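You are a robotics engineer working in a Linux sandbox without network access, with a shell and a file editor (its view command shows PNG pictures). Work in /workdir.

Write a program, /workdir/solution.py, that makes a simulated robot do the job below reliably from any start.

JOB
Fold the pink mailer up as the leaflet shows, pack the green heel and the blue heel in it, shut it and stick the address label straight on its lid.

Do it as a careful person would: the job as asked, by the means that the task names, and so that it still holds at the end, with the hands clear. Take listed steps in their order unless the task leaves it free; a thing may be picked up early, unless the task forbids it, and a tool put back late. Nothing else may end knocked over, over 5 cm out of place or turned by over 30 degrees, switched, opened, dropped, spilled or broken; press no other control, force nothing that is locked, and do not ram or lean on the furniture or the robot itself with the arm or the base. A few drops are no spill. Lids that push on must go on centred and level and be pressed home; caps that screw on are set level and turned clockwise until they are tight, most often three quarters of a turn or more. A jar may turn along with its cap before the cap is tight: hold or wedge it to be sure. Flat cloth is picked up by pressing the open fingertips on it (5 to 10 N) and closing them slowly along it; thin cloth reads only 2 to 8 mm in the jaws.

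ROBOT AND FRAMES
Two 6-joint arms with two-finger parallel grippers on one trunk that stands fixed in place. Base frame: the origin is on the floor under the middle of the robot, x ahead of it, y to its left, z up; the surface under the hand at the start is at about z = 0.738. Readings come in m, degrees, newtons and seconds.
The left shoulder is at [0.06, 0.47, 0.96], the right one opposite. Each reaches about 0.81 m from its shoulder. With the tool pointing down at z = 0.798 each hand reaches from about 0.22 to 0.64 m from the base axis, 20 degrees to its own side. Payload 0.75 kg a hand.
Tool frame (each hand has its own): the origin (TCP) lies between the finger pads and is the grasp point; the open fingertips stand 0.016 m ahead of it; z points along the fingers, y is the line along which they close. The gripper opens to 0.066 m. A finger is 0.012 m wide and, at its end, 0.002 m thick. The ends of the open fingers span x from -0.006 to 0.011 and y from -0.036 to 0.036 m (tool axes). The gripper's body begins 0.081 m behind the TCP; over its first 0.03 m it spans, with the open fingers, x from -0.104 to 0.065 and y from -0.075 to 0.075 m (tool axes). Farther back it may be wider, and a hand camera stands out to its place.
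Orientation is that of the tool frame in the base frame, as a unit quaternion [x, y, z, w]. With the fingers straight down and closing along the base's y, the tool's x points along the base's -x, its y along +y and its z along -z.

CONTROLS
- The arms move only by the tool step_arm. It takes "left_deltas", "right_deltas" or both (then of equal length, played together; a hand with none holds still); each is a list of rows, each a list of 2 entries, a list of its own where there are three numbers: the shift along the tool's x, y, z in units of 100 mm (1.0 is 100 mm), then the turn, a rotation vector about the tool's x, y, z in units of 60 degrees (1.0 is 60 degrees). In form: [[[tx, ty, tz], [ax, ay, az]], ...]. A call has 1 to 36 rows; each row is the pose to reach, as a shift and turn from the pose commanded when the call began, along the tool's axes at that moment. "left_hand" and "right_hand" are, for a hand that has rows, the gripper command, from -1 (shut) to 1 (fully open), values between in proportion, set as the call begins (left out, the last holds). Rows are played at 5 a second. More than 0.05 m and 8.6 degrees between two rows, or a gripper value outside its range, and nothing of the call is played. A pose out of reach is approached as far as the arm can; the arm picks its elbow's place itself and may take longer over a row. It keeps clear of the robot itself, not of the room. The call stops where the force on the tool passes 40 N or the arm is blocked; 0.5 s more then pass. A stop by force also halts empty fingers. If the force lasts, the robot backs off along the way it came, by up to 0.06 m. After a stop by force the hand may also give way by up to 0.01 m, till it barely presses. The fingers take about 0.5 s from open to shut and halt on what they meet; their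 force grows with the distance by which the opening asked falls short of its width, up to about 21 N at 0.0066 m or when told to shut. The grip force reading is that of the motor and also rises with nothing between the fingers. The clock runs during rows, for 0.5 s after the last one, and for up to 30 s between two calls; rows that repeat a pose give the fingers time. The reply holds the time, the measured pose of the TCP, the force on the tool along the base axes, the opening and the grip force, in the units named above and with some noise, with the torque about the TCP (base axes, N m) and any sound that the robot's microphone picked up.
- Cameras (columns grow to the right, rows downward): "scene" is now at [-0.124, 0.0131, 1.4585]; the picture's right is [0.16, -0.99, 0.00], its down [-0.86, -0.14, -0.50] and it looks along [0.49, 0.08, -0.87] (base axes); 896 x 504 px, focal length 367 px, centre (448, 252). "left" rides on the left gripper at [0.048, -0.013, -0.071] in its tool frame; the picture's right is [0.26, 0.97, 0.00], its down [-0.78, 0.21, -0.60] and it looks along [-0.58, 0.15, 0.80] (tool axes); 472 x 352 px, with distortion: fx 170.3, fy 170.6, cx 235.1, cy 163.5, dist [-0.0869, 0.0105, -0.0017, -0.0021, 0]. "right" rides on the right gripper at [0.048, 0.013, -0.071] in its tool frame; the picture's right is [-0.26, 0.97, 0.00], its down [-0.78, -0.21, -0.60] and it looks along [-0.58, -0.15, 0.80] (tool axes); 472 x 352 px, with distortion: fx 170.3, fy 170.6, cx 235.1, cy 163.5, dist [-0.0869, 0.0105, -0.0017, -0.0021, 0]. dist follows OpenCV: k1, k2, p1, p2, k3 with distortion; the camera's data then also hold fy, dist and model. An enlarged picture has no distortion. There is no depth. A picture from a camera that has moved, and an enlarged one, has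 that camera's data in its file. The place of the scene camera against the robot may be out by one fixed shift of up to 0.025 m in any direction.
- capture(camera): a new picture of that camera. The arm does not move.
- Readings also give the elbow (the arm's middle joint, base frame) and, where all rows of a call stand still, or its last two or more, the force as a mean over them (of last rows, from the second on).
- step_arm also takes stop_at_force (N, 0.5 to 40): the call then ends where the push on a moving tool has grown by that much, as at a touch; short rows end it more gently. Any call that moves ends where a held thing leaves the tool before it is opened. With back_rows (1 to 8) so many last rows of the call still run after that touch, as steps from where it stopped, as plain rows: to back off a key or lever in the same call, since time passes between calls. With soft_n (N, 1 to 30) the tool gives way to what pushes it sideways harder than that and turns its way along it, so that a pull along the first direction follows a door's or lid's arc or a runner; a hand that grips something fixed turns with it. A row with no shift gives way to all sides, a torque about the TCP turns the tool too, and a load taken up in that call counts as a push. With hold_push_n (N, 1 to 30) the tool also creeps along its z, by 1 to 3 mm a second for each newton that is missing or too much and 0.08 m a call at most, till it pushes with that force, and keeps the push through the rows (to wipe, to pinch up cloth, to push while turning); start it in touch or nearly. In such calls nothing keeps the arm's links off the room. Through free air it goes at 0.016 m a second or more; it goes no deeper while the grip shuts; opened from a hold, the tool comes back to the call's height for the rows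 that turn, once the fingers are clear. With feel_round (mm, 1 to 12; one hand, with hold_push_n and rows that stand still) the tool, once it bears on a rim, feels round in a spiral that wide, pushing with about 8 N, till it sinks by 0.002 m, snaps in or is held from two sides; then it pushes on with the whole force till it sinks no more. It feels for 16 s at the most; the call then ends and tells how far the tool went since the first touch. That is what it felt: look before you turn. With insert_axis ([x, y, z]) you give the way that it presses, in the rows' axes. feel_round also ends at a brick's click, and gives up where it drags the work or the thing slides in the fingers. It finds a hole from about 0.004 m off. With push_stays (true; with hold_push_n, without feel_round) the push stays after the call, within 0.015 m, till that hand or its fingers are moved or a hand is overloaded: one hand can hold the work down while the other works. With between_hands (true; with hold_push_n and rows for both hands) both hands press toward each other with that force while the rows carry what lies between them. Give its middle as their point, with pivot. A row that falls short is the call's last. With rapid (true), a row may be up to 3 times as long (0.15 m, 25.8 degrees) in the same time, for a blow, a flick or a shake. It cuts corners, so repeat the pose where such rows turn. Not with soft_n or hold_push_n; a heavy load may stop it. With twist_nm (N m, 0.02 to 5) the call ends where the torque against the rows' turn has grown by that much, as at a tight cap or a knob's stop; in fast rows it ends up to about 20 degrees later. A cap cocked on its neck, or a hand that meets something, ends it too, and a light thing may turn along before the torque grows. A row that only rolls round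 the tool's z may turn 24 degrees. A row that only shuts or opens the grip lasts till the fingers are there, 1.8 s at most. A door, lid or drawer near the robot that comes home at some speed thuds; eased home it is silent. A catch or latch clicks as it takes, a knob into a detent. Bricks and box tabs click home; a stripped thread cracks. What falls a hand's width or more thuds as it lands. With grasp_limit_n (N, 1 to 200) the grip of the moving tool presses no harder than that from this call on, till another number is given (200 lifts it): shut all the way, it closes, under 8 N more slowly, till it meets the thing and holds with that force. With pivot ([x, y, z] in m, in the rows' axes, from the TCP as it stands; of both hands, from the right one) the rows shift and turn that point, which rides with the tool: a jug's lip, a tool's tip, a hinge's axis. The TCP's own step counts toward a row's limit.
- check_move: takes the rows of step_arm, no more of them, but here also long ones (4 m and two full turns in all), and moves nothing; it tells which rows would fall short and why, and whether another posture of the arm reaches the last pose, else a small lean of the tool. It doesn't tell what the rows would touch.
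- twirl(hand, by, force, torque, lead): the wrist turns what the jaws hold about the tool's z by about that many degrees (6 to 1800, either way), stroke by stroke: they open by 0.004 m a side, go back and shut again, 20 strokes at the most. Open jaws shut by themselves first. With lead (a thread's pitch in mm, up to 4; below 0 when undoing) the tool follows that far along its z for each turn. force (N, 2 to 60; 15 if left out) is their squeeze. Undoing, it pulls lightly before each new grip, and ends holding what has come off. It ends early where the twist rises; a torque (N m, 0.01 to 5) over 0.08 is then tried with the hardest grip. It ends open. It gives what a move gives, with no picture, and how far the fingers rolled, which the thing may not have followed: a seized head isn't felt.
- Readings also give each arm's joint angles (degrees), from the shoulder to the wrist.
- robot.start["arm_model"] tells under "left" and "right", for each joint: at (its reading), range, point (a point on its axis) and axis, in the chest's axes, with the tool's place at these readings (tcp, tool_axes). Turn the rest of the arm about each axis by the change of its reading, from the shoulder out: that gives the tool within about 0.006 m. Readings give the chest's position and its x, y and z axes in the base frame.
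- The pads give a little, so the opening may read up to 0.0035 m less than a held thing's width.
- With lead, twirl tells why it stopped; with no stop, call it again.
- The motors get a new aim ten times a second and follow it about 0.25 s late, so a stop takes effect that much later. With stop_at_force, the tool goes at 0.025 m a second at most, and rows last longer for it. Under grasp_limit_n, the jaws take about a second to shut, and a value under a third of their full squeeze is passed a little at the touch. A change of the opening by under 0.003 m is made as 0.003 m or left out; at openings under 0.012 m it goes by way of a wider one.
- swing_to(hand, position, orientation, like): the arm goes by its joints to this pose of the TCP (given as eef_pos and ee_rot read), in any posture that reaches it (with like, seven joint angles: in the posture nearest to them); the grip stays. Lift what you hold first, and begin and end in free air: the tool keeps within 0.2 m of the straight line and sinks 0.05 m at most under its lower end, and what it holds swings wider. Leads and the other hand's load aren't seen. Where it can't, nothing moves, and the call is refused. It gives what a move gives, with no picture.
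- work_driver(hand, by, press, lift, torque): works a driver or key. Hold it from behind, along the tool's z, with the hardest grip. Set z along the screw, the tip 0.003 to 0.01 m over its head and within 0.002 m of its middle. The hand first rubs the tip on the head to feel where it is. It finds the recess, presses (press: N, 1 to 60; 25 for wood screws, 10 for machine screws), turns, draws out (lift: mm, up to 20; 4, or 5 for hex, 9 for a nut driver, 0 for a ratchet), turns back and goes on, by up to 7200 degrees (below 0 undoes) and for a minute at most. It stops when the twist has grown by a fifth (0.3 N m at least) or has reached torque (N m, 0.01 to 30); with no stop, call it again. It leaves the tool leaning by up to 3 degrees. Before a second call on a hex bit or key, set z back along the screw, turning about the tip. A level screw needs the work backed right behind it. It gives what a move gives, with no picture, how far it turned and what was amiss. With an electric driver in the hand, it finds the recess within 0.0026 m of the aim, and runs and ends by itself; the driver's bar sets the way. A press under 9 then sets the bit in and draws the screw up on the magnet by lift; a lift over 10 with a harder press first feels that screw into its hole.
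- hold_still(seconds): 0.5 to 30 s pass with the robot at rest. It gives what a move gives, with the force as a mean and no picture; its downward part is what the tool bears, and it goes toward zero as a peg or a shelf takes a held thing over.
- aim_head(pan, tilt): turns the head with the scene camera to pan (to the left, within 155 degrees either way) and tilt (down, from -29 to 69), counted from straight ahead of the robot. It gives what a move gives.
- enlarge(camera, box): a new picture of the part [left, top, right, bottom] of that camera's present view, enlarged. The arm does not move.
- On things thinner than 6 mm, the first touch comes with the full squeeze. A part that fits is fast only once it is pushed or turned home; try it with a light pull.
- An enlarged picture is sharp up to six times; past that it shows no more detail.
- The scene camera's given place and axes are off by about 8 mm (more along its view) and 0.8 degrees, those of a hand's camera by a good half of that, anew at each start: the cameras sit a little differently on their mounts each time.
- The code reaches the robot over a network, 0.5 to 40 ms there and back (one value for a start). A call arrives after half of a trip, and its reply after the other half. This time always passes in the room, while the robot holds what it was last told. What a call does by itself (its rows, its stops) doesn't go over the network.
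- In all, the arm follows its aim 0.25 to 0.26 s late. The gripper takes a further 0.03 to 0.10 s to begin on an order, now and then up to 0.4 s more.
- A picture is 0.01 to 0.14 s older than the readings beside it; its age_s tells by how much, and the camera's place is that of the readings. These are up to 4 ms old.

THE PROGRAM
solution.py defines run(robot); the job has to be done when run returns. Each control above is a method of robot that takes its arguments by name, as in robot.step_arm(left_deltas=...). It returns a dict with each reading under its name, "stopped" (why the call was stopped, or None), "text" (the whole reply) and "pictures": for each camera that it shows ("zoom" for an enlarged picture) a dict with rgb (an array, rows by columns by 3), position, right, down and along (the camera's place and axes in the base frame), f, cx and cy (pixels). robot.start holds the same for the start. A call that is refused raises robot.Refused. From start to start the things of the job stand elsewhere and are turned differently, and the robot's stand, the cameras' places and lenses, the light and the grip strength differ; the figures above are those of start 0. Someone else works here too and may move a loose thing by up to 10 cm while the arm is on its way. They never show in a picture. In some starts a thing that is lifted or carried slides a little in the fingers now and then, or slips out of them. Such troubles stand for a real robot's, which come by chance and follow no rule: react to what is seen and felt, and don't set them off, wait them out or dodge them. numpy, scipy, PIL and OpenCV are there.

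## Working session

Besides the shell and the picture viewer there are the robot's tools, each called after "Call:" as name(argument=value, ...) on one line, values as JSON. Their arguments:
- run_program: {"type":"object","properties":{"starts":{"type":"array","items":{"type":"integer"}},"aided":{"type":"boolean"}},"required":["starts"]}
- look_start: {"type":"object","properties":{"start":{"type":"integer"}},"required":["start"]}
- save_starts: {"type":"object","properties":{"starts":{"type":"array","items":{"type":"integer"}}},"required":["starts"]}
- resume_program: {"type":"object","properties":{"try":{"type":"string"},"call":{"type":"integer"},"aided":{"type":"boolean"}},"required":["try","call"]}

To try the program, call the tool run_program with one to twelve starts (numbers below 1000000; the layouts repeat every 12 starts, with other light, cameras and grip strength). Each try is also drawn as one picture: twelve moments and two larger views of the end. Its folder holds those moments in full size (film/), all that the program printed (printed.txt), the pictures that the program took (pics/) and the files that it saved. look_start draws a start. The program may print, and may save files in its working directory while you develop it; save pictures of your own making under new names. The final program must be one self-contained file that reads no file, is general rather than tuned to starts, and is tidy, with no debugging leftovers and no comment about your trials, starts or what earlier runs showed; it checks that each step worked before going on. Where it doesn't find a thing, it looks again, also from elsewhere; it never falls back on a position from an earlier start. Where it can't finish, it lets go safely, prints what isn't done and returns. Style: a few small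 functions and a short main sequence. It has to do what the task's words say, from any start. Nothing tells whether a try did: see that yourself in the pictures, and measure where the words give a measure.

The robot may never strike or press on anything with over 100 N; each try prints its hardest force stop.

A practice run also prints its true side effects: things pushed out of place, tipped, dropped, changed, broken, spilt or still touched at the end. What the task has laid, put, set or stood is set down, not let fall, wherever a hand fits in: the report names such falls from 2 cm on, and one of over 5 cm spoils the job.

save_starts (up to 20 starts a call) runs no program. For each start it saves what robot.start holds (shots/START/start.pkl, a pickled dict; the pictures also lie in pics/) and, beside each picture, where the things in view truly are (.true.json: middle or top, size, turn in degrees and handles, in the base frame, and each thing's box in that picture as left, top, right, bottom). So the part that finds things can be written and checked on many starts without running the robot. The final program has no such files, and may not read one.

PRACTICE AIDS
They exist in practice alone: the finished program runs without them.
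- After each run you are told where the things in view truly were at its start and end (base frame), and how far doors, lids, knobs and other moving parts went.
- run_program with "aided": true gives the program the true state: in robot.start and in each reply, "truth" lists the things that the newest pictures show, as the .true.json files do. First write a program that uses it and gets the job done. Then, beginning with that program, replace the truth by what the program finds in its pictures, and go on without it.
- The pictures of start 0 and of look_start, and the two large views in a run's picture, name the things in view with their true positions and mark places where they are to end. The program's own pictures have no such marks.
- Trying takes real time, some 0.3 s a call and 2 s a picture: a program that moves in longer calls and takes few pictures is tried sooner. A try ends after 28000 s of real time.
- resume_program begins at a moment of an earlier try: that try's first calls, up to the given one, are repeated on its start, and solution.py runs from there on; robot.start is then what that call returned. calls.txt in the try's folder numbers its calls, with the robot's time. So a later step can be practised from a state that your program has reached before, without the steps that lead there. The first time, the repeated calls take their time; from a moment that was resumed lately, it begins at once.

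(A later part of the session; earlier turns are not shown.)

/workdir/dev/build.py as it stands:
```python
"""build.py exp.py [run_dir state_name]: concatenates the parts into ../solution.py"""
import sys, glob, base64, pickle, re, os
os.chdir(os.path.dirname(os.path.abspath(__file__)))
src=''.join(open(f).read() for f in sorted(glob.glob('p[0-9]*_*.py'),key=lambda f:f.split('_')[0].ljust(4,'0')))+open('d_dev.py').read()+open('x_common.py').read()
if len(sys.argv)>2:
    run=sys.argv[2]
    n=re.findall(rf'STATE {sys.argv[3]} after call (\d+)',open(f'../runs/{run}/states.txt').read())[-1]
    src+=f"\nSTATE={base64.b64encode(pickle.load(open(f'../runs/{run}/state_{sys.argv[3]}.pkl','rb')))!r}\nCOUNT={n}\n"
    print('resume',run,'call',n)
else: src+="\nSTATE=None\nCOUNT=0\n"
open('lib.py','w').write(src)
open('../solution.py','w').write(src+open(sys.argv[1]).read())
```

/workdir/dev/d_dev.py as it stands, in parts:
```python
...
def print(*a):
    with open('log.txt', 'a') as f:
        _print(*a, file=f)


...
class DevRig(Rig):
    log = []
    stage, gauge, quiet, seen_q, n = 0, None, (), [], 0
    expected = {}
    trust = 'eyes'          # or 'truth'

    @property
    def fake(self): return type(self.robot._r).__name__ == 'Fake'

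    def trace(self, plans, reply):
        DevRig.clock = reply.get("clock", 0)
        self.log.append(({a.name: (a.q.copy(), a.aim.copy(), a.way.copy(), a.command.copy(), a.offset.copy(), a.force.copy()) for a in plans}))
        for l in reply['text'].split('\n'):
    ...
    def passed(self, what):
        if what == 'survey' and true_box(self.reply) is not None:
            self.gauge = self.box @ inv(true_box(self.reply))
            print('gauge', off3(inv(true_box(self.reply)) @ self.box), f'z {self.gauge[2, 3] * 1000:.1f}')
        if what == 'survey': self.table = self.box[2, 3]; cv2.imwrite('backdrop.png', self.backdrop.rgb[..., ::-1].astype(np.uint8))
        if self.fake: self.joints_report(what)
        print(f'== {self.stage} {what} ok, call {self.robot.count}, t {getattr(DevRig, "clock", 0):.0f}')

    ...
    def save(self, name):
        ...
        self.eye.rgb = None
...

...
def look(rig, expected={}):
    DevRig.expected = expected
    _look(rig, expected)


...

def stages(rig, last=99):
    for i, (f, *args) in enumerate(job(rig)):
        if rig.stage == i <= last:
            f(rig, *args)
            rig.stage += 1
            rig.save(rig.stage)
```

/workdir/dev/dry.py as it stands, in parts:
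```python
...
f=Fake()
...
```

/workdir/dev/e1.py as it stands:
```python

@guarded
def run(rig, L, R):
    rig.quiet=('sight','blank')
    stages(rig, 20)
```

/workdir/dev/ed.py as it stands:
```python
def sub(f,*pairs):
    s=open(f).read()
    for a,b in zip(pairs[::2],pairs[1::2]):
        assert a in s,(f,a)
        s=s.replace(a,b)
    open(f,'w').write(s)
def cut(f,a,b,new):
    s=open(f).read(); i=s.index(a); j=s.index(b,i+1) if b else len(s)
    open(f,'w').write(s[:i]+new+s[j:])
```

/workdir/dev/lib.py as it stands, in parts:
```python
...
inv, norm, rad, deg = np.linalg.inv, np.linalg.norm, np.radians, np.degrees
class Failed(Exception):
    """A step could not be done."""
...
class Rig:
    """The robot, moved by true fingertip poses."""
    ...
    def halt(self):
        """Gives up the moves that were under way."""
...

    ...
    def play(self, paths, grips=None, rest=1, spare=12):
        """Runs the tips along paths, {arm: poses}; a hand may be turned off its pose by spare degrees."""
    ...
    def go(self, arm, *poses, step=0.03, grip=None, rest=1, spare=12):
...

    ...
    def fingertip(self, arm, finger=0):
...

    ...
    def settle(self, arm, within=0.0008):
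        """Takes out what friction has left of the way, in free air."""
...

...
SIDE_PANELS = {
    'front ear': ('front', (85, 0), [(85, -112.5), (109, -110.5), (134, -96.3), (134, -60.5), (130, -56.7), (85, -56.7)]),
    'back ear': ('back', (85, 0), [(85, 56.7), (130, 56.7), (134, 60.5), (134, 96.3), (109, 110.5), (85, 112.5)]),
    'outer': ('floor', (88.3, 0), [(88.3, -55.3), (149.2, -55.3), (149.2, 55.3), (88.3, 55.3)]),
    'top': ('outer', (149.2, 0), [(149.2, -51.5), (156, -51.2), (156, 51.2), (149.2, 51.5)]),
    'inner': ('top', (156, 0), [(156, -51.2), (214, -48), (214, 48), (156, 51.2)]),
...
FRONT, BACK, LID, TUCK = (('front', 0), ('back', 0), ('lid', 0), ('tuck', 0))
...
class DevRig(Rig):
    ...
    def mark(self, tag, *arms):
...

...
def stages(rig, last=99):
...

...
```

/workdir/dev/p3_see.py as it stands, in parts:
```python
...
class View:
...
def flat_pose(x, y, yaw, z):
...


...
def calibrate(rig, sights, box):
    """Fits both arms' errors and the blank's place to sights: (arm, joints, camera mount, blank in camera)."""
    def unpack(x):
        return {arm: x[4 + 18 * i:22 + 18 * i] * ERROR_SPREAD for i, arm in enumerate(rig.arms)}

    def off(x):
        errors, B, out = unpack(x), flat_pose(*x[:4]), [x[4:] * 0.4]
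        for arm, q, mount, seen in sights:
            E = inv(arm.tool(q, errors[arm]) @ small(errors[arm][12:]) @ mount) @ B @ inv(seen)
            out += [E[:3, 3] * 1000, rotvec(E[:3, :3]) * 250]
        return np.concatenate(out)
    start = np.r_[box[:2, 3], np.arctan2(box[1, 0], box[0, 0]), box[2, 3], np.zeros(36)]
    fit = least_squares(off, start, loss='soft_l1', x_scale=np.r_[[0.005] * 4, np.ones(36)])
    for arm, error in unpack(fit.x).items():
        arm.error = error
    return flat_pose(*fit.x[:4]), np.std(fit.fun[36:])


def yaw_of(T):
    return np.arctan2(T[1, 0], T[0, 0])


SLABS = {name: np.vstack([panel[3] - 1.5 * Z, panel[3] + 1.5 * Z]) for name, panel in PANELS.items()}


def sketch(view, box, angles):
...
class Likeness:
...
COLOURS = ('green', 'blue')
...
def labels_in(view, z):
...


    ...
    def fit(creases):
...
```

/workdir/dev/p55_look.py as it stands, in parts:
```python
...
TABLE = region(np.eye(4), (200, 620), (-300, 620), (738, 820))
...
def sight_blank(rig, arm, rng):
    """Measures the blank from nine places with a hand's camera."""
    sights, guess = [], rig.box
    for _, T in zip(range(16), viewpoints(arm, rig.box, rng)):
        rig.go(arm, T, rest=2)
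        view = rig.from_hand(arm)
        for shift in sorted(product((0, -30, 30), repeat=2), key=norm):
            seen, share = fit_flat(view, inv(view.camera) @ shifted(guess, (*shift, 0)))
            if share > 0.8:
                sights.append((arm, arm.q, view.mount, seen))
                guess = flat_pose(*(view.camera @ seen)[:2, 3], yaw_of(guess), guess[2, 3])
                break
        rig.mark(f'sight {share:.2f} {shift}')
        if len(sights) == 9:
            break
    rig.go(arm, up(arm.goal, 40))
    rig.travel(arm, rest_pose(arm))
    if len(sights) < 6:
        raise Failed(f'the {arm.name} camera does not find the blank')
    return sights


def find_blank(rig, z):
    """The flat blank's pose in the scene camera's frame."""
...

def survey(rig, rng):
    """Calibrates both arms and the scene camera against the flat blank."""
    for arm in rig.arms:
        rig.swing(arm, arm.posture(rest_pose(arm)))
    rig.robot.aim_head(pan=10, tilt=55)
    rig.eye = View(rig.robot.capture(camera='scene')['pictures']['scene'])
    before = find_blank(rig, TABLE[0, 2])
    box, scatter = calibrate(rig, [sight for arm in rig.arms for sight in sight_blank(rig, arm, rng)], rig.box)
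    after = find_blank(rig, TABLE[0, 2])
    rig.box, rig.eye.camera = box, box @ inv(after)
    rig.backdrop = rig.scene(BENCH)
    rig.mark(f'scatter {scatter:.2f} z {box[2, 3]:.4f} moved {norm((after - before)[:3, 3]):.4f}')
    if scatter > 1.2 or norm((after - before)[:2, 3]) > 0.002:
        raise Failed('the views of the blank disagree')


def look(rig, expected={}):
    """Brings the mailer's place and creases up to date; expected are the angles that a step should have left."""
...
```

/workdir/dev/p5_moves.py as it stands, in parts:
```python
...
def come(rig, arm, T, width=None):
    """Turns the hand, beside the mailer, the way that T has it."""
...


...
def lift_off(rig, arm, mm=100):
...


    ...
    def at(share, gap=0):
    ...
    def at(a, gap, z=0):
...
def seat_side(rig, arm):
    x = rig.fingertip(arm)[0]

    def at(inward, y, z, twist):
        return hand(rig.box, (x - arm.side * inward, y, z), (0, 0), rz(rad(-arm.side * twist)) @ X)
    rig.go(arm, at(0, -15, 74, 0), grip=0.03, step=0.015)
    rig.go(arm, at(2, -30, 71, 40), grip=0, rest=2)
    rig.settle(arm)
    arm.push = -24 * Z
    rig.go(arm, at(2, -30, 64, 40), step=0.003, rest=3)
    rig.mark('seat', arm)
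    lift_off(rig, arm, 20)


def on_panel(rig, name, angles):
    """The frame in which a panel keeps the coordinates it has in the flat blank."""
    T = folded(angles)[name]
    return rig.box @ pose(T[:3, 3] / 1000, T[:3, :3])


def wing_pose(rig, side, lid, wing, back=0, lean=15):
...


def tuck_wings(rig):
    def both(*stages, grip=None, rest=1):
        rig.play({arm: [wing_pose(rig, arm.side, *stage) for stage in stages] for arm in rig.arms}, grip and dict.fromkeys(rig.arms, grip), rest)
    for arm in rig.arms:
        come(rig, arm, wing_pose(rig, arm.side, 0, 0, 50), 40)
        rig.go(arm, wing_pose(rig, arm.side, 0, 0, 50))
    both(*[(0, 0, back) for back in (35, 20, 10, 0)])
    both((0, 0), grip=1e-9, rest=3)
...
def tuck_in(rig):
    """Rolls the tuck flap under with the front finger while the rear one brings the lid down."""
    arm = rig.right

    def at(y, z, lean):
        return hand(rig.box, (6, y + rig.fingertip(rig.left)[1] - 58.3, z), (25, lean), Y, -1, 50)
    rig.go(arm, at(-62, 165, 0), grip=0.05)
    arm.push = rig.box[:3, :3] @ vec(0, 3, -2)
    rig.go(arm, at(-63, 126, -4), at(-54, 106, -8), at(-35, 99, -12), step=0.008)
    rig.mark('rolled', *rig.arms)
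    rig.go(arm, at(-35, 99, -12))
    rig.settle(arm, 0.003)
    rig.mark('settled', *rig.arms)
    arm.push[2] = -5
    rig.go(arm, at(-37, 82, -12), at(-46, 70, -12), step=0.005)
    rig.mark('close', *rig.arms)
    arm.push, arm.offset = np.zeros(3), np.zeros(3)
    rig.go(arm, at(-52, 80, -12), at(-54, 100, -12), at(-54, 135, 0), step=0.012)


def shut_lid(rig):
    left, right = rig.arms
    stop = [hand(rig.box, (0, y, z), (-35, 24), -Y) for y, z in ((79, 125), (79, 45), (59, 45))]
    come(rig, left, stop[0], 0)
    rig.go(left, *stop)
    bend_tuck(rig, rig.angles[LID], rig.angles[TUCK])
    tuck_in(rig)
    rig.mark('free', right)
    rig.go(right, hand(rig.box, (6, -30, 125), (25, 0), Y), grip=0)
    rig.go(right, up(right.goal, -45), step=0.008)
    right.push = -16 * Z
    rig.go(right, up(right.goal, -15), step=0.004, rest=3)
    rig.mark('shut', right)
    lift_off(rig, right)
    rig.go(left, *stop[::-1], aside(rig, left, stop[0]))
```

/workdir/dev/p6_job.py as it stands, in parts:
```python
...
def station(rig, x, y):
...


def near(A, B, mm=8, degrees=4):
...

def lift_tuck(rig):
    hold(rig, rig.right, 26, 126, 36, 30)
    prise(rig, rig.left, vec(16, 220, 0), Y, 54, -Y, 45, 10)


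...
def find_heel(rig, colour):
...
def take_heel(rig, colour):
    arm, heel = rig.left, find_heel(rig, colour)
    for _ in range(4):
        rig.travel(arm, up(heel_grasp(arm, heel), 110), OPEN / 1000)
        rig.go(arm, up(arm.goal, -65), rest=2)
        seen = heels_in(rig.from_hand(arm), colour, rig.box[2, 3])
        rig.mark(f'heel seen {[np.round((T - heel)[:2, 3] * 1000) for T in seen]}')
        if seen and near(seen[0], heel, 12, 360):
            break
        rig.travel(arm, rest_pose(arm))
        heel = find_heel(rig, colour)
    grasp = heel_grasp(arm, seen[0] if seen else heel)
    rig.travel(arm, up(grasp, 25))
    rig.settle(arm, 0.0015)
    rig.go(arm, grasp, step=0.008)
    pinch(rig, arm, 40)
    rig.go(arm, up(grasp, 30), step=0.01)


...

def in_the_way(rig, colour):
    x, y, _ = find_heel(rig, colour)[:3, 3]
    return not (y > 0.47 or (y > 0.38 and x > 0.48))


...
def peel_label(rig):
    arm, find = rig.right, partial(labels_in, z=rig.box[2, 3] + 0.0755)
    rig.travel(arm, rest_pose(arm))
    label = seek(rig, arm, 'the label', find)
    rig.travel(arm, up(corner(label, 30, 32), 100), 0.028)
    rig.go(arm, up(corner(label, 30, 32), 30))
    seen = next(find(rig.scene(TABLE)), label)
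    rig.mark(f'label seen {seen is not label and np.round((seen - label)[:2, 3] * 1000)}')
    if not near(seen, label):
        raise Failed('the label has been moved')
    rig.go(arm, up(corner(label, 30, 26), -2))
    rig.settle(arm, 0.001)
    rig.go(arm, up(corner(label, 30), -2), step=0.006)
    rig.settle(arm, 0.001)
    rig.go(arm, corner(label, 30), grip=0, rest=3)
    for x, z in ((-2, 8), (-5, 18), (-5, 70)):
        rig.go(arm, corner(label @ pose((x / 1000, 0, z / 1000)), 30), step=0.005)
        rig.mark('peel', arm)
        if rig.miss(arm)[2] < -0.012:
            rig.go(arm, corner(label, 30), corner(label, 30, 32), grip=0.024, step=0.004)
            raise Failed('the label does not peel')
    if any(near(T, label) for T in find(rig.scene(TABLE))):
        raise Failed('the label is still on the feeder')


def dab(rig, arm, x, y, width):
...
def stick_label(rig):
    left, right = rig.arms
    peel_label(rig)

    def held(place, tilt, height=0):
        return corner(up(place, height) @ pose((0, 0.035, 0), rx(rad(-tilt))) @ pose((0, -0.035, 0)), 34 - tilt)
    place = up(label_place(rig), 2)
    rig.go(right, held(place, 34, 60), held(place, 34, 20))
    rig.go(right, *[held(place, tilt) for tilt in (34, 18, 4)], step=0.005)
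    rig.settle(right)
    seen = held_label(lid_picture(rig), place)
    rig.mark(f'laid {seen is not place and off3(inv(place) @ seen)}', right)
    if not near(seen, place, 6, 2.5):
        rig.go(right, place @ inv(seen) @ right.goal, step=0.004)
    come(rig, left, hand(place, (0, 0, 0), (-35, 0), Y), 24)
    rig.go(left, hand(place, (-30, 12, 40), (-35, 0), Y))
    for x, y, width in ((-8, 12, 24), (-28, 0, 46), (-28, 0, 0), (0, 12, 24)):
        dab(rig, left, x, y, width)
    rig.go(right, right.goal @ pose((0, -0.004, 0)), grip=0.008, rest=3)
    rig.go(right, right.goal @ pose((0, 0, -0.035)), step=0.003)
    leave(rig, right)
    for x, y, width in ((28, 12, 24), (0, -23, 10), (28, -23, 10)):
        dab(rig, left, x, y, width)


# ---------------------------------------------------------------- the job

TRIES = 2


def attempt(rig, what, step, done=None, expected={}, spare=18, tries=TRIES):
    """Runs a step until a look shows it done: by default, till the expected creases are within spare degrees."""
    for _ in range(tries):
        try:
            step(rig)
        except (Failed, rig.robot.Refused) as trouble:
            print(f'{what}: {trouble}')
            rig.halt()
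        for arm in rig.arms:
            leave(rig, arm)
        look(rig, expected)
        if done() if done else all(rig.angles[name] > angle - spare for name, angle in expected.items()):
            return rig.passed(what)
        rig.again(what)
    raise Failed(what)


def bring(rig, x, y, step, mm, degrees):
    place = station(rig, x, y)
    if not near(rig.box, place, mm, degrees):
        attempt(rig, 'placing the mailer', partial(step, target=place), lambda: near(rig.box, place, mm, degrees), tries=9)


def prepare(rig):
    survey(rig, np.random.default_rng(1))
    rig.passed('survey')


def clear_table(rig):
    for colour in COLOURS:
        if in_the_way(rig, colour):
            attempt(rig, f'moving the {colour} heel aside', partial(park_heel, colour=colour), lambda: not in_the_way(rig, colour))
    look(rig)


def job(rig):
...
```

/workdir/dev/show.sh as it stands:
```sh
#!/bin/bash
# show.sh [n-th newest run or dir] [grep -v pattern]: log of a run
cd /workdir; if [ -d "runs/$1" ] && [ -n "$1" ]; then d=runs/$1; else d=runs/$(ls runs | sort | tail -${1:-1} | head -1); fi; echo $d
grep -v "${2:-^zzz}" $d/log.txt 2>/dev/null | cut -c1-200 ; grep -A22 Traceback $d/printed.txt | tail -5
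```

```bash
cd /workdir; for k in "  tuck |" "  close |" "  free |" "  shut |"; do grep -h "^$k" runs/093_*/log.txt runs/090_start{9,12,13}/log.txt | sed 's/| l [^|]*//; s/ r[ti][0-9]*//g; s/ l[ti][0-9]*//g' | cut -c1-110; done;  grep -h -B1 "== 16" runs/093_*/log.txt | grep look | cut -c1-110
```

```text
  tuck | r (1,-35,69) m(2,3,0) F(10,-5,2) w0.0 g15.9 | L42 T122 | off -0.3 4.3 2.8 t1
  tuck | r (-1,-34,71) m(0,4,2) F(8,-7,4) w0.0 g18.2 | L49 T121 | off 1.8 3.1 8.0 t2
  tuck | r (0,-36,68) m(1,2,-1) F(8,-6,2) w0.0 g24.5 | L44 T122 | off -2.2 3.7 2.9 t1
  tuck | r (0,-36,69) m(1,2,-1) F(9,-7,3) w0.0 g23.9 | L44 T121 | off -0.9 6.6 2.6
  tuck | r (-1,-35,70) m(0,3,1) F(6,-6,2) w0.0 g22.2 | L43 T122 | off -1.9 4.7 2.9 t1
  tuck | r (-1,-34,70) m(-1,3,1) F(5,-4,3) w0.0 g17.2 | L41 T123 | off 0.3 5.0 2.4
  tuck | r (0,-34,70) m(1,4,0) F(10,-8,3) w0.0 g19.4 | L44 T126 | off -0.9 6.0 3.0 t1
  tuck | r (0,-35,67) m(1,3,-2) F(9,-5,1) w0.0 g16.3 | L42 T119 | off -1.9 5.9 3.8 t2
  tuck | r (0,-34,67) m(1,3,-2) F(9,-6,3) w0.0 g23.7 | L40 T122 | off -2.3 6.6 2.7
  tuck | r (1,-35,70) m(1,3,0) F(10,-7,3) w0.0 g24.0 | L44 T122 | off -0.1 5.6 3.1 t1
  tuck | r (0,-35,69) m(1,3,0) F(8,-6,3) w0.0 g23.6 | L42 T126 | off -0.6 4.4 2.1
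  close | r (9,-11,79) m(2,9,4) F(-1,2,9) w49.0 g4.3 | L64 T129 | off -0.0 0.3 3.3
  close | r (9,-12,78) m(2,7,3) F(-2,1,6) w51.5 g3.5 | L67 T121 | off -0.4 3.3 6.2
  close | r (8,-15,80) m(1,6,5) F(-2,1,8) w50.0 g4.2 | L66 T118 | off -2.1 1.4 3.0
  close | r (9,-13,79) m(2,6,3) F(-2,2,8) w49.3 g4.6 | L68 T121 | off -1.7 4.9 2.0
  close | r (9,-12,80) m(2,7,5) F(0,0,9) w51.1 g3.1 | L64 T120 | off -2.7 3.6 3.0
  close | r (8,-12,80) m(1,7,5) F(0,0,8) w51.7 g4.1 | L65 T118 | off -0.4 3.9 2.4
  close | r (9,-14,79) m(2,7,4) F(-2,2,9) w49.9 g4.3 | L68 T122 | off -1.9 4.0 3.1
  close | r (9,-13,79) m(2,7,4) F(-2,1,8) w48.8 g3.8 | L66 T120 | off -2.7 3.9 3.0
  close | r (8,-12,80) m(1,7,4) F(-2,2,9) w51.0 g3.9 | L65 T120 | off -1.9 4.7 2.7
  close | r (9,-13,80) m(2,6,5) F(0,-1,9) w50.6 g4.1 | L66 T119 | off -1.8 4.1 2.4
  close | r (9,-12,81) m(2,7,6) F(0,0,9) w50.8 g4.0 | L65 T121 | off -2.3 3.3 2.3
  free | r (6,-27,135) m(0,1,0) F(10,-3,0) w50.9 g0.0 | L47 T70 | off -1.0 1.8 2.7
  free | r (5,-26,137) m(-1,0,2) F(9,-5,0) w49.9 g0.1 | L66 T105 | off -0.6 1.4 5.0
  free | r (5,-29,135) m(-1,0,0) F(8,-4,-1) w48.8 g0.1 | L64 T105 | off -2.1 -2.2 2.1
  free | r (5,-26,136) m(-1,0,1) F(9,-4,-1) w50.8 g0.1 | L62 T105 | off -2.6 2.7 1.5
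  free | r (4,-25,144) m(-2,1,9) F(6,-2,-1) w49.9 g0.1 | L61 T105 | off -3.1 1.7 1.9
  free | r (3,-27,137) m(-3,0,2) F(8,-4,0) w50.0 g0.0 | L61 T105 | off -0.7 0.2 1.9
  free | r (5,-28,137) m(-1,0,2) F(6,-5,0) w51.2 g0.2 | L63 T105 | off -2.4 0.0 1.5
  free | r (6,-25,134) m(0,2,-1) F(9,-5,-1) w51.2 g0.1 | L62 T105 | off -2.4 1.1 2.5
  free | r (5,-26,133) m(-1,0,-2) F(8,-5,-1) w49.8 g0.0 | L62 T105 | off -0.5 0.7 2.0
  free | r (5,-27,136) m(-1,-1,1) F(9,-5,0) w49.6 g0.0 | L60 T105 | off -2.8 0.4 1.6
  free | r (4,-27,136) m(-2,0,1) F(8,-4,-1) w49.6 g0.1 | L60 T106 | off -2.9 1.3 1.5
  shut | r (3,-46,68) m(-3,-16,3) F(1,-7,19) w0.0 g18.2 | L86 T48 | off -2.4 5.0 4.5
  shut | r (9,-33,61) m(3,-3,-4) F(0,-1,18) w0.0 g16.0 | L92 T88 | off 2.2 1.4 5.5
  shut | r (9,-33,62) m(3,-3,-3) F(2,0,14) w0.0 g25.6 | L91 T88 | off 2.0 -2.3 2.6
  shut | r (10,-33,62) m(4,-3,-3) F(2,0,15) w0.0 g25.6 | L92 T88 | off 0.5 2.9 1.8
  shut | r (10,-33,63) m(4,-3,-2) F(1,-1,3) w0.0 g21.5 | L90 T89 | off 1.0 1.9 2.5
  shut | r (10,-33,61) m(4,-3,-4) F(1,0,19) w0.0 g17.2 | L92 T88 | off 3.5 0.4 2.4
  shut | r (9,-34,64) m(3,-4,-1) F(2,-1,18) w0.0 g17.6 | L92 T88 | off 1.2 0.1 2.0
  shut | r (12,-32,61) m(6,-2,-4) F(5,-1,14) w0.0 g14.9 | L91 T88 | off 2.7 0.3 2.8
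  shut | r (10,-32,61) m(4,-2,-4) F(1,1,20) w0.0 g25.7 | L92 T88 | off 3.7 1.1 2.0
  shut | r (9,-33,61) m(3,-3,-4) F(4,-1,18) w0.0 g26.2 | L92 T88 | off 1.6 -0.3 2.2
  shut | r (10,-32,63) m(4,-2,-2) F(3,-2,16) w0.0 g26.0 | L92 T88 | off 0.6 0.9 1.8
 look s39 1s cover 0.79 moved 1.5 -22.0 -6.5 err -0.8 -3.1 0.2 L48 T12/3 lw93/88 rw85
 look s36 1s cover 0.81 moved 1.0 -17.0 -4.2 err -0.5 -2.9 0.4 L52 lw88 rw86
 look s44 1s cover 0.85 moved 1.0 -15.5 -5.0 err -1.4 -4.1 -0.2 L56 T-6/3 lw86 rw90
 look s45 1s cover 0.83 moved 3.0 -18.0 -5.5 err 0.1 -3.9 0.2 L48 T20/7 lw89 rt90/79 ri90/100 rw86
 look s47 1s cover 0.90 moved 1.0 -15.5 -6.8 err -0.9 -3.4 0.1 L48 T22/6 lw90 rt90/80 ri90/99 rw85
 look s45 1s cover 0.84 moved 3.0 -5.5 -1.5 err -0.1 -4.7 -0.3 L56 lw85 rw88
 look s35 1s cover 0.84 moved -1.5 -7.0 -4.0 err -0.3 -4.1 -0.1 L48/52 T23/3 lw90 rw85
```

```bash
cd /workdir/dev; python3 - <<'E'
from ed import *
cut('p5_moves.py',"    rig.mark('close', *rig.arms)","def shut_lid",'''    rig.mark('close', *rig.arms)
    arm.push[:2] = 0
    rig.go(arm, at(-58, 67, -5), step=0.004)
    rig.mark('deep', *rig.arms)
    arm.push, arm.offset = np.zeros(3), np.zeros(3)
    rig.go(arm, at(-62, 80, -5), at(-62, 100, -5), at(-58, 135, 0), step=0.012)


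''')
cut('p5_moves.py',"    rig.go(arm, at(2, -30, 71, 40), grip=0, rest=2)","def on_panel",'''    for inward in (3, 5, 7):
        rig.go(arm, at(inward, -30, 71, 40), grip=0, rest=2)
        rig.settle(arm)
        arm.push = -24 * Z
        rig.go(arm, at(inward, -30, 64, 40), step=0.003, rest=3)
        rig.mark('seat', arm)
        on_inner_edge = arm.side * (x - rig.fingertip(arm)[0]) > 1.5
        lift_off(rig, arm, 14)
        if on_inner_edge:
            break


''')
cut('p3_see.py',"    fit = least_squares(off, start, loss='soft_l1'","def yaw_of",'''    fit = least_squares(off, start, loss='soft_l1', x_scale=np.r_[[0.005] * 4, np.ones(36)])
    misfits = norm(fit.fun[36:].reshape(-1, 6), axis=1)
    rig.mark(f'misfits {misfits}')
    if misfits.max() > 3:
        if len(sights) < 14:
            raise Failed('the views of the blank disagree')
        return calibrate(rig, [sight for sight, misfit in zip(sights, misfits) if misfit < misfits.max()], box)
    for arm, error in unpack(fit.x).items():
        arm.error = error
    return flat_pose(*fit.x[:4])


''')
sub('p55_look.py','box, scatter = calibrate','box = calibrate',"f'scatter {scatter:.2f} z","f'z",
"""    if scatter > 1.2 or norm((after - before)[:2, 3]) > 0.002:
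        raise Failed('the views of the blank disagree')""","""    if norm((after - before)[:2, 3]) > 0.002:
        raise Failed('the blank has been moved')""")
E
cat > e3.py <<'E'

@guarded
def run(rig, L, R):
    stages(rig, 0)
E
python3 build.py e3.py; grep -h scatter ../runs/09[03]*/log.txt | cut -c1-40 | tr '\n' ' '
```

```text
  scatter 0.38 z 0.7374 moved 0.0000 |    scatter 0.34 z 0.7367 moved 0.0001 |    scatter 0.27 z 0.7409 moved 0.0001 |    scatter 0.32 z 0.7485 moved 0.0001 |    scatter 0.24 z 0.7431 moved 0.0000 |    scatter 0.31 z 0.7322 moved 0.0000 |    scatter 0.30 z 0.7393 moved 0.0000 |    scatter 0.27 z 0.7455 moved 0.0001 |    scatter 0.37 z 0.7396 moved 0.0000 |    scatter 0.36 z 0.7373 moved 0.0000 |    scatter 2.89 z 0.7365 moved 0.0000 |    scatter 0.35 z 0.7375 moved 0.0000 |  
```

Call:
run_program(starts=[7], aided=true)

```text
start 7: the program ran to its end; ended at 117 s after 63 calls; force stops 0; side effects: none; picture: runs/094_start7/film.png
truly, at the start (base frame, m): pink mailer middle [0.235, 0.121, 0.735], turned -78.0 degrees; green heel middle [0.437, 0.334, 0.743], turned 168.0 degrees; pink mailer inside top [0.239, 0.121, 0.737], turned -78.0 degrees; blue heel middle [0.333, 0.338, 0.743], turned -107.0 degrees; address label middle [0.353, -0.206, 0.809], turned -87.0 degrees; pink mailer right outer wall middle [0.261, 0.004, 0.735], turned to -0.0 degrees (shut 90.0, open 0.0); pink mailer right back ear middle [0.34, 0.032, 0.735], turned to 0.0 degrees (shut 90.0, open 0.0); pink mailer right wall top middle [0.268, -0.029, 0.735], turned to 0.0 degrees (shut 90.0, open 0.0); pink mailer right inner wall middle [0.275, -0.061, 0.735], turned to 0.0 degrees (shut 90.0, open 0.0); pink mailer right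 front ear middle [0.177, -0.003, 0.735], turned to -0.0 degrees (shut 90.0, open 0.0); pink mailer back wall middle [0.318, 0.139, 0.735], turned to -0.0 degrees (shut 90.0, open 0.0); pink mailer right lid wing middle [0.42, 0.059, 0.735], turned to 0.0 degrees (shut 90.0, open 0.0); pink mailer front wall middle [0.153, 0.103, 0.735], turned to -0.0 degrees (shut 90.0, open 0.0); pink mailer lid middle [0.399, 0.156, 0.735], turned to -0.0 degrees (shut 90.0, open 0.0); label feeder middle [0.401, -0.203, 0.771], turned -87.0 degrees; pink mailer left back ear middle [0.293, 0.244, 0.735], turned to 0.0 degrees (shut 90.0, open 0.0)
truly, at the end (base frame, m): pink mailer middle [0.235, 0.121, 0.735], turned -78.0 degrees; green heel middle [0.437, 0.334, 0.743], turned 168.0 degrees; pink mailer inside top [0.239, 0.121, 0.737], turned -78.0 degrees; blue heel middle [0.333, 0.338, 0.743], turned -107.0 degrees; address label middle [0.353, -0.206, 0.809], turned -87.0 degrees; medium bare heel middle [0.292, -0.337, 0.743], turned 77.0 degrees; long divider middle [0.415, -0.398, 0.751], turned 7.0 degrees; long divider middle [0.419, -0.427, 0.751], turned 7.0 degrees; short divider middle [0.423, -0.457, 0.751], turned 7.0 degrees; large bare heel middle [0.396, -0.324, 0.745], turned -68.0 degrees; short divider middle [0.426, -0.487, 0.751], turned 7.0 degrees; divider rack middle [0.421, -0.442, 0.741], turned -83.0 degrees; pink mailer left inner wall middle [0.196, 0.302, 0.735], turned to 0.0 degrees (shut 90.0, open 0.0); pink mailer left back ear middle [0.293, 0.244, 0.735], turned to 0.0 degrees (shut 90.0, open 0.0); pink mailer left wall top middle [0.203, 0.27, 0.735], turned to 0.0 degrees (shut 90.0, open 0.0); pink mailer left lid wing middle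 [0.378, 0.253, 0.735], turned to 0.0 degrees (shut 90.0, open 0.0)
truly, parts that move: pink mailer right outer wall turns from 90 (shut) to 0 (open) degrees: -0 at the start, -0 to -0 on the way, -0 at the end; pink mailer right back ear turns from 90 (shut) to 0 (open) degrees: 0 at the start, 0 to 0 on the way, 0 at the end; pink mailer right wall top turns from 90 (shut) to 0 (open) degrees: 0 at the start, 0 to 0 on the way, 0 at the end; pink mailer right inner wall turns from 90 (shut) to 0 (open) degrees: 0 at the start, 0 to 0 on the way, 0 at the end; pink mailer right front ear turns from 90 (shut) to 0 (open) degrees: -0 at the start, -0 to -0 on the way, -0 at the end; pink mailer back wall turns from 90 (shut) to 0 (open) degrees: -0 at the start, -0 to -0 on the way, -0 at the end; pink mailer right lid wing turns from 90 (shut) to 0 (open) degrees: 0 at the start, 0 to 0 on the way, 0 at the end; pink mailer front wall turns from 90 (shut) to 0 (open) degrees: -0 at the start, -0 to -0 on the way, -0 at the end
```

```bash
cd /workdir/dev; ./show.sh | tr -d '|' | tr '\n' ';'
```

```text
runs/094_start7;  blank 0.99  ;  sight 0.97 (0, 0)  ;  sight 0.88 (0, 0)  ;  sight 0.41 (30, 30)  ;  sight 0.98 (30, -30)  ;  sight 0.97 (0, 0)  ;  sight 0.58 (30, 30)  ;  sight 0.47 (30, 30)  ;  sight 0.98 (0, 0)  ;  sight 0.63 (30, 30)  ;  sight 0.96 (0, 0)  ;  sight 0.97 (0, 0)  ;  sight 0.97 (0, 0)  ;  sight 0.97 (0, 0)  ;  sight 0.99 (0, 0)  ;  sight 0.87 (0, 30)  ;  sight 0.92 (0, 0)  ;  sight 0.99 (0, 0)  ;  sight 0.65 (30, 30)  ;  sight 0.98 (0, 0)  ;  sight 1.00 (0, 0)  ;  sight 0.96 (0, 0)  ;  sight 0.50 (30, 30)  ;  sight 0.99 (0, 0)  ;  sight 0.46 (30, 30)  ;  sight 0.99 (0, 0)  ;  misfits [ 0.9 16.1  0.8  2.1  1.1  0.5  1.2  1.2  1.1  1.1  3.6 25.   0.9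  0.9  0.4  1.   1.1  2.4]  ;  misfits [ 0.9 16.1  0.8  2.1  1.1  0.5  1.3  1.2  1.1  0.8  3.7  0.5  0.4  0.2  1.1  0.9  0.5]  ;  misfits [0.9 0.7 1.6 0.8 0.7 1.1 0.7 0.6 0.8 3.7 0.5 0.4 0.2 1.1 0.9 0.5]  ;  misfits [0.9 0.7 1.6 0.8 0.7 1.1 0.7 0.6 0.5 0.4 0.4 0.4 0.8 0.9 0.4]  ;  blank 0.99  ;  z 0.7337 moved 0.0000  ;gauge 4.8 3.1 -0.6 z 0.2;== 0 survey ok, call 63, t 113;
```

```bash
cd /workdir/dev; grep -h "heel seen" ../runs/09[03]*/log.txt | cut -d'|' -f1 | sed 's/heel seen//; s/array//g' | tr -d ' \n' | cut -c1-900; echo; cp -r /workdir/dev /tmp/dev_093; python3 - <<'E'
from ed import *
cut('p6_job.py','# ---------------------------------------------------------------- the job',None,'''# ---------------------------------------------------------------- the job

def tried(rig, step):
    """Runs a step, and tells whether it went through."""
    try:
        step(rig)
    except (Failed, rig.robot.Refused) as trouble:
        print(f'Trouble: {trouble}')
        rig.halt()
        return False
    return True


def hands_off(rig):
    for arm in 2 * rig.arms:
        tried(rig, partial(leave, arm=arm))


def attempt(rig, what, step, expected={}, spare=18, done=None, tries=3):
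    """Repeats a step till it is seen to be done: by default, till the expected creases lack less than spare degrees."""
    while not (done() if done else all(rig.angles.get(name, 0) > angle - spare for name, angle in expected.items())):
        if not tries:
            raise Failed(f'could not {what}')
        tries -= 1
        tried(rig, step)
        hands_off(rig)
        look(rig, expected)


def bring(rig, x, y, step, mm, degrees):
    place = station(rig, x, y)
    attempt(rig, 'place the mailer', partial(step, target=place), done=lambda: near(rig.box, place, mm, degrees), tries=10)


def prepare(rig):
    if not any(tried(rig, partial(survey, pan=pan, tilt=tilt)) for pan, tilt in ((10, 55), (18, 58), (2, 52))):
        raise Failed('could not find the blank')
    for colour in COLOURS:
        attempt(rig, f'move the {colour} heel aside', partial(park_heel, colour=colour), done=partial(parked, rig, colour), tries=5)
    look(rig)
    bring(rig, 0.245, 0.13, place_blank, 8, 4)


def fold_tray(rig):
    attempt(rig, 'lift the tuck flap', lift_tuck, {TUCK: 17}, 7, tries=6)
    attempt(rig, 'crease the walls', crack_walls, {FRONT: 18, BACK: 55}, 8)
    bring(rig, 0.366, 0.168, partial(drag, spot=(0, -20, 3.5)), 7, 15)
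    attempt(rig, 'raise the back wall', raise_back, {BACK: 87, ('back ear', -1): -12, ('back ear', 1): -12}, 14)
    for arm in rig.arms:
        attempt(rig, f'turn the {arm.name} back ear in', partial(turn_back_ear, arm=arm), {('back ear', arm.side): 80, BACK: 70})
    attempt(rig, 'raise the front wall', raise_front, {FRONT: 82, ('front ear', -1): -8, ('front ear', 1): -8}, 12)
    for arm in rig.arms[::-1]:
        attempt(rig, f'turn the {arm.name} front ear in', partial(turn_front_ear, arm=arm), {('front ear', arm.side): 90}, 25)
    for arm in rig.arms[::-1]:
        attempt(rig, f'lock the {arm.name} side', partial(shut_side, arm=arm), {(kind, arm.side): 90 for kind in ('outer', 'top', 'inner')})
        rig.angles.update({(kind, arm.side): 90 for kind in list(SIDE_PANELS)[:5] if rig.angles.get(('inner', arm.side), 0) > 70})


def pack(rig):
    for colour, x in zip(COLOURS, (28, -28)):
        attempt(rig, f'pack the {colour} heel', partial(pack_heel, colour=colour, x=x), done=partial(packed, rig, colour), tries=5)


def shut(rig):
    attempt(rig, "tuck the lid's wings in", tuck_wings, {LID: 48, ('wing', -1): 85, ('wing', 1): 85})
    attempt(rig, 'shut the lid', shut_lid, {LID: 91, TUCK: 89}, 8, tries=5)


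def label(rig):
    bring(rig, 0.405, 0.085, partial(drag, spot=(0, 0, 62.5)), 15, 25)
    attempt(rig, 'stick the label on', stick_label, done=partial(labelled, rig))


JOB = [('laying the blank ready', prepare), ('folding the mailer', fold_tray), ('packing the heels', pack),
       ('shutting the mailer', shut), ('labelling it', label)]


def run(robot):
    rig = Rig(robot)
    for k, (_, part) in enumerate(JOB):
        if not tried(rig, part):
            print('Not done: ' + ', '.join(what for what, _ in JOB[k:]))
            return
''')
sub('p6_job.py','''def in_the_way(rig, colour):
    x, y, _ = find_heel(rig, colour)[:3, 3]
    return not (y > 0.47 or (y > 0.38 and x > 0.48))''','''def parked(rig, colour):
    x, y, _ = find_heel(rig, colour)[:3, 3]
    return y > 0.47 or (y > 0.38 and x > 0.48)''',
'def label(rig):','def add_label(rig):',"('labelling it', label)","('labelling it', add_label)",
"""    arm, find = rig.right, partial(labels_in, z=rig.box[2, 3] + 0.0755)
""","""    def find(view):
        return (T for T in labels_in(view, rig.box[2, 3] + 0.0755) if not near(T, rig.box, 120, 360))
    arm = rig.right
""",
"""    for x, y, width in ((28, 12, 24), (0, -23, 10), (28, -23, 10)):
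        dab(rig, left, x, y, width)""","""    for width, x in product((8, 48), (-28, -8, 12, 32)):
        dab(rig, left, x, 0, width)""")
sub('p55_look.py','def survey(rig, rng):','def survey(rig, pan, tilt):','pan=10, tilt=55','pan=pan, tilt=tilt',
'    before = find_blank(rig, TABLE[0, 2])','    before, rng = find_blank(rig, TABLE[0, 2]), np.random.default_rng(pan)','share > 0.8','share > 0.9','range(16)','range(24)')
sub('p5_moves.py','''    def both(*stages, grip=None, rest=1):
        rig.play({arm: [wing_pose(rig, arm.side, *stage) for stage in stages] for arm in rig.arms}, grip and dict.fromkeys(rig.arms, grip), rest)
    for arm in rig.arms:
        come(rig, arm, wing_pose(rig, arm.side, 0, 0, 50), 40)
        rig.go(arm, wing_pose(rig, arm.side, 0, 0, 50))
''','''    def at(arm, lid, wing, back=0):
        leaning, bent = rig.angles.get(LID, 0), rig.angles.get(('wing', arm.side), 0)
        return wing_pose(rig, arm.side, max(lid, leaning), max(wing, min(bent, 52)), back)

    def both(*stages, grip=None, rest=1):
        rig.play({arm: [at(arm, *stage) for stage in stages] for arm in rig.arms}, grip and dict.fromkeys(rig.arms, grip), rest)
    for arm in rig.arms:
        come(rig, arm, at(arm, 0, 0, 50), 40)
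        rig.go(arm, at(arm, 0, 0, 50))
''','''def shut_lid(rig):
    left, right = rig.arms
''','''def shut_lid(rig):
    left, right = rig.arms
    if rig.angles[LID] < 33:
        tuck_wings(rig)
        hands_off(rig)
        look(rig, {LID: 48})
''')
cut('d_dev.py','def stages(rig',None,'''class Enough(BaseException): pass


def staged(f):
    def g(rig, *a, **k):
        if Staged.i == rig.stage:
            if rig.stage > Staged.last: raise Enough
            n = DevRig.looks
            f(rig, *a, **k)
            if DevRig.looks > n + 1 and a[0] != 'place the mailer': print('AGAIN x', DevRig.looks - n, a[0]) if not ('side' in a[0][-5:] and 'lock' in a[0] and DevRig.looks == n + 2) else 0
            rig.passed(a[0] if a else 'survey')
            rig.stage += 1
            rig.save(rig.stage)
        Staged.i += 1
    return g


class Staged: i, last = 0, 99
attempt, survey = staged(attempt), staged(survey)


def stages(rig, last=99):
    Staged.i, Staged.last = 0, last
    try:
        for _, part in JOB: part(rig)
    except Enough: pass
''')
sub('d_dev.py','''    DevRig.expected = expected
''','''    if Staged.i < rig.stage: return
    DevRig.expected = expected
    DevRig.looks += 1
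''',"    expected = {}\n","    expected, looks = {}, 0\n","class Staged: i, last = 0, 99","class Staged: i, last = 99, 99")
sub('e1.py','20','30',"'blank')","'blank','misfits')")
E
python3 - <<'E'
import pickle,zlib
E
cat > e2.py <<'E'

@guarded
def run(rig, L, R):
    rig.stage += 1
    stages(rig)
E
python3 build.py e2.py 093_start3 3;  python3 dry.py 2>&1 | tail -30
```

```text
[([2.,0.]),([-1.,-0.])][([2.,1.]),([-0.,0.])][([2.,-4.]),([1.,-2.])][([1.,0.]),([3.,2.])][([-1.,-2.]),([-2.,-1.])][([0.,2.]),([-2.,1.])][([5.,5.]),([3.,4.])][([-3.,-3.]),([-2.,-1.])][([-2.,-1.]),([-0.,0.])][([0.,-1.]),([-1.,-1.])][([-0.,1.]),([-2.,0.])][([-2.,-1.]),([0.,-2.])][([-1.,-3.]),([-1.,-0.])][([1.,0.]),([-1.,-1.])][([0.,-2.]),([0.,0.])][([-1.,1.]),([-2.,-0.])][([-3.,-0.]),([-1.,1.])][([-1.,-0.]),([-2.,-1.])][([-3.,0.]),([-2.,-2.])][([-3.,-2.]),([-3.,-1.])][([-1.,1.]),([-3.,-0.])][([-0.,-0.]),([-1.,-0.])][([-1.,1.]),([-2.,0.])][([1.,1.]),([-1.,1.])][([-4.,-2.]),([-2.,-1.])][([1.,2.]),([-0.,2.])][([-1.,3.]),([1.,3.])][([-4.,-3.]),([-3.,-1.])][([-0.,-1.]),([-2.,-1.])][][([-1.,-1.]),([-1.,-3.])][([4.,4.]),([3.,3.])][([-3.,-1.]),([-5.,-2.])][([-3.,-1.]),([-2.,-3.])][([-1.,0.]),([-4.,-1.])][([-4.,-0.]),([-2.,0.])][([-1.,-3.]),([-2.,-2.])][([-1.,-1.]),([-2.,-1.])]

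resume 093_start3 call 134
AGAIN x 2 crease the walls
s 649.0
4 prise<lift_tuck<tried l hand -15(16,243,3)
4 land<prise<lift_tuck l hand -12(16,246,8)
4 prise<lift_tuck<tried r hand -15(26,126,6)
4 leave<tried<hands_off l hand 5(16,247,49)
7 hold_side<raise_back<tried r feeder 4(168,0,5)
7 leave<tried<hands_off r feeder 4(168,0,5)
8 hold_side<turn_back_ear<tried r feeder 4(168,0,5)
8 leave<tried<hands_off r feeder 4(168,0,5)
9 fold_back_ear<turn_back_ear<tried r feeder -11(129,49,18)
10 hold_side<raise_front<tried r feeder 4(168,0,5)
10 leave<tried<hands_off r feeder 4(168,0,5)
12 hold_side<turn_front_ear<tried r feeder 4(168,0,5)
12 leave<tried<hands_off r feeder 4(168,0,5)
13 start_side<shut_side<tried r feeder -3(197,-6,-20)
13 fold_side<shut_side<tried r hand -7(84,-15,15)
13 seat_side<shut_side<tried r hand 1(85,-15,26)
14 start_side<shut_side<tried l hand 2(-40,-6,127)
14 fold_side<shut_side<tried l hand -13(-85,-15,15)
14 seat_side<shut_side<tried l hand 6(-85,-15,26)
```

```bash
cd /workdir/dev; sed -i 's/hold(rig, rig.right, 26, 126, 36, 30)/hold(rig, rig.right, 26, 126, 39, 30)/' p6_job.py; python3 build.py e1.py
```

```text
(no output)
```

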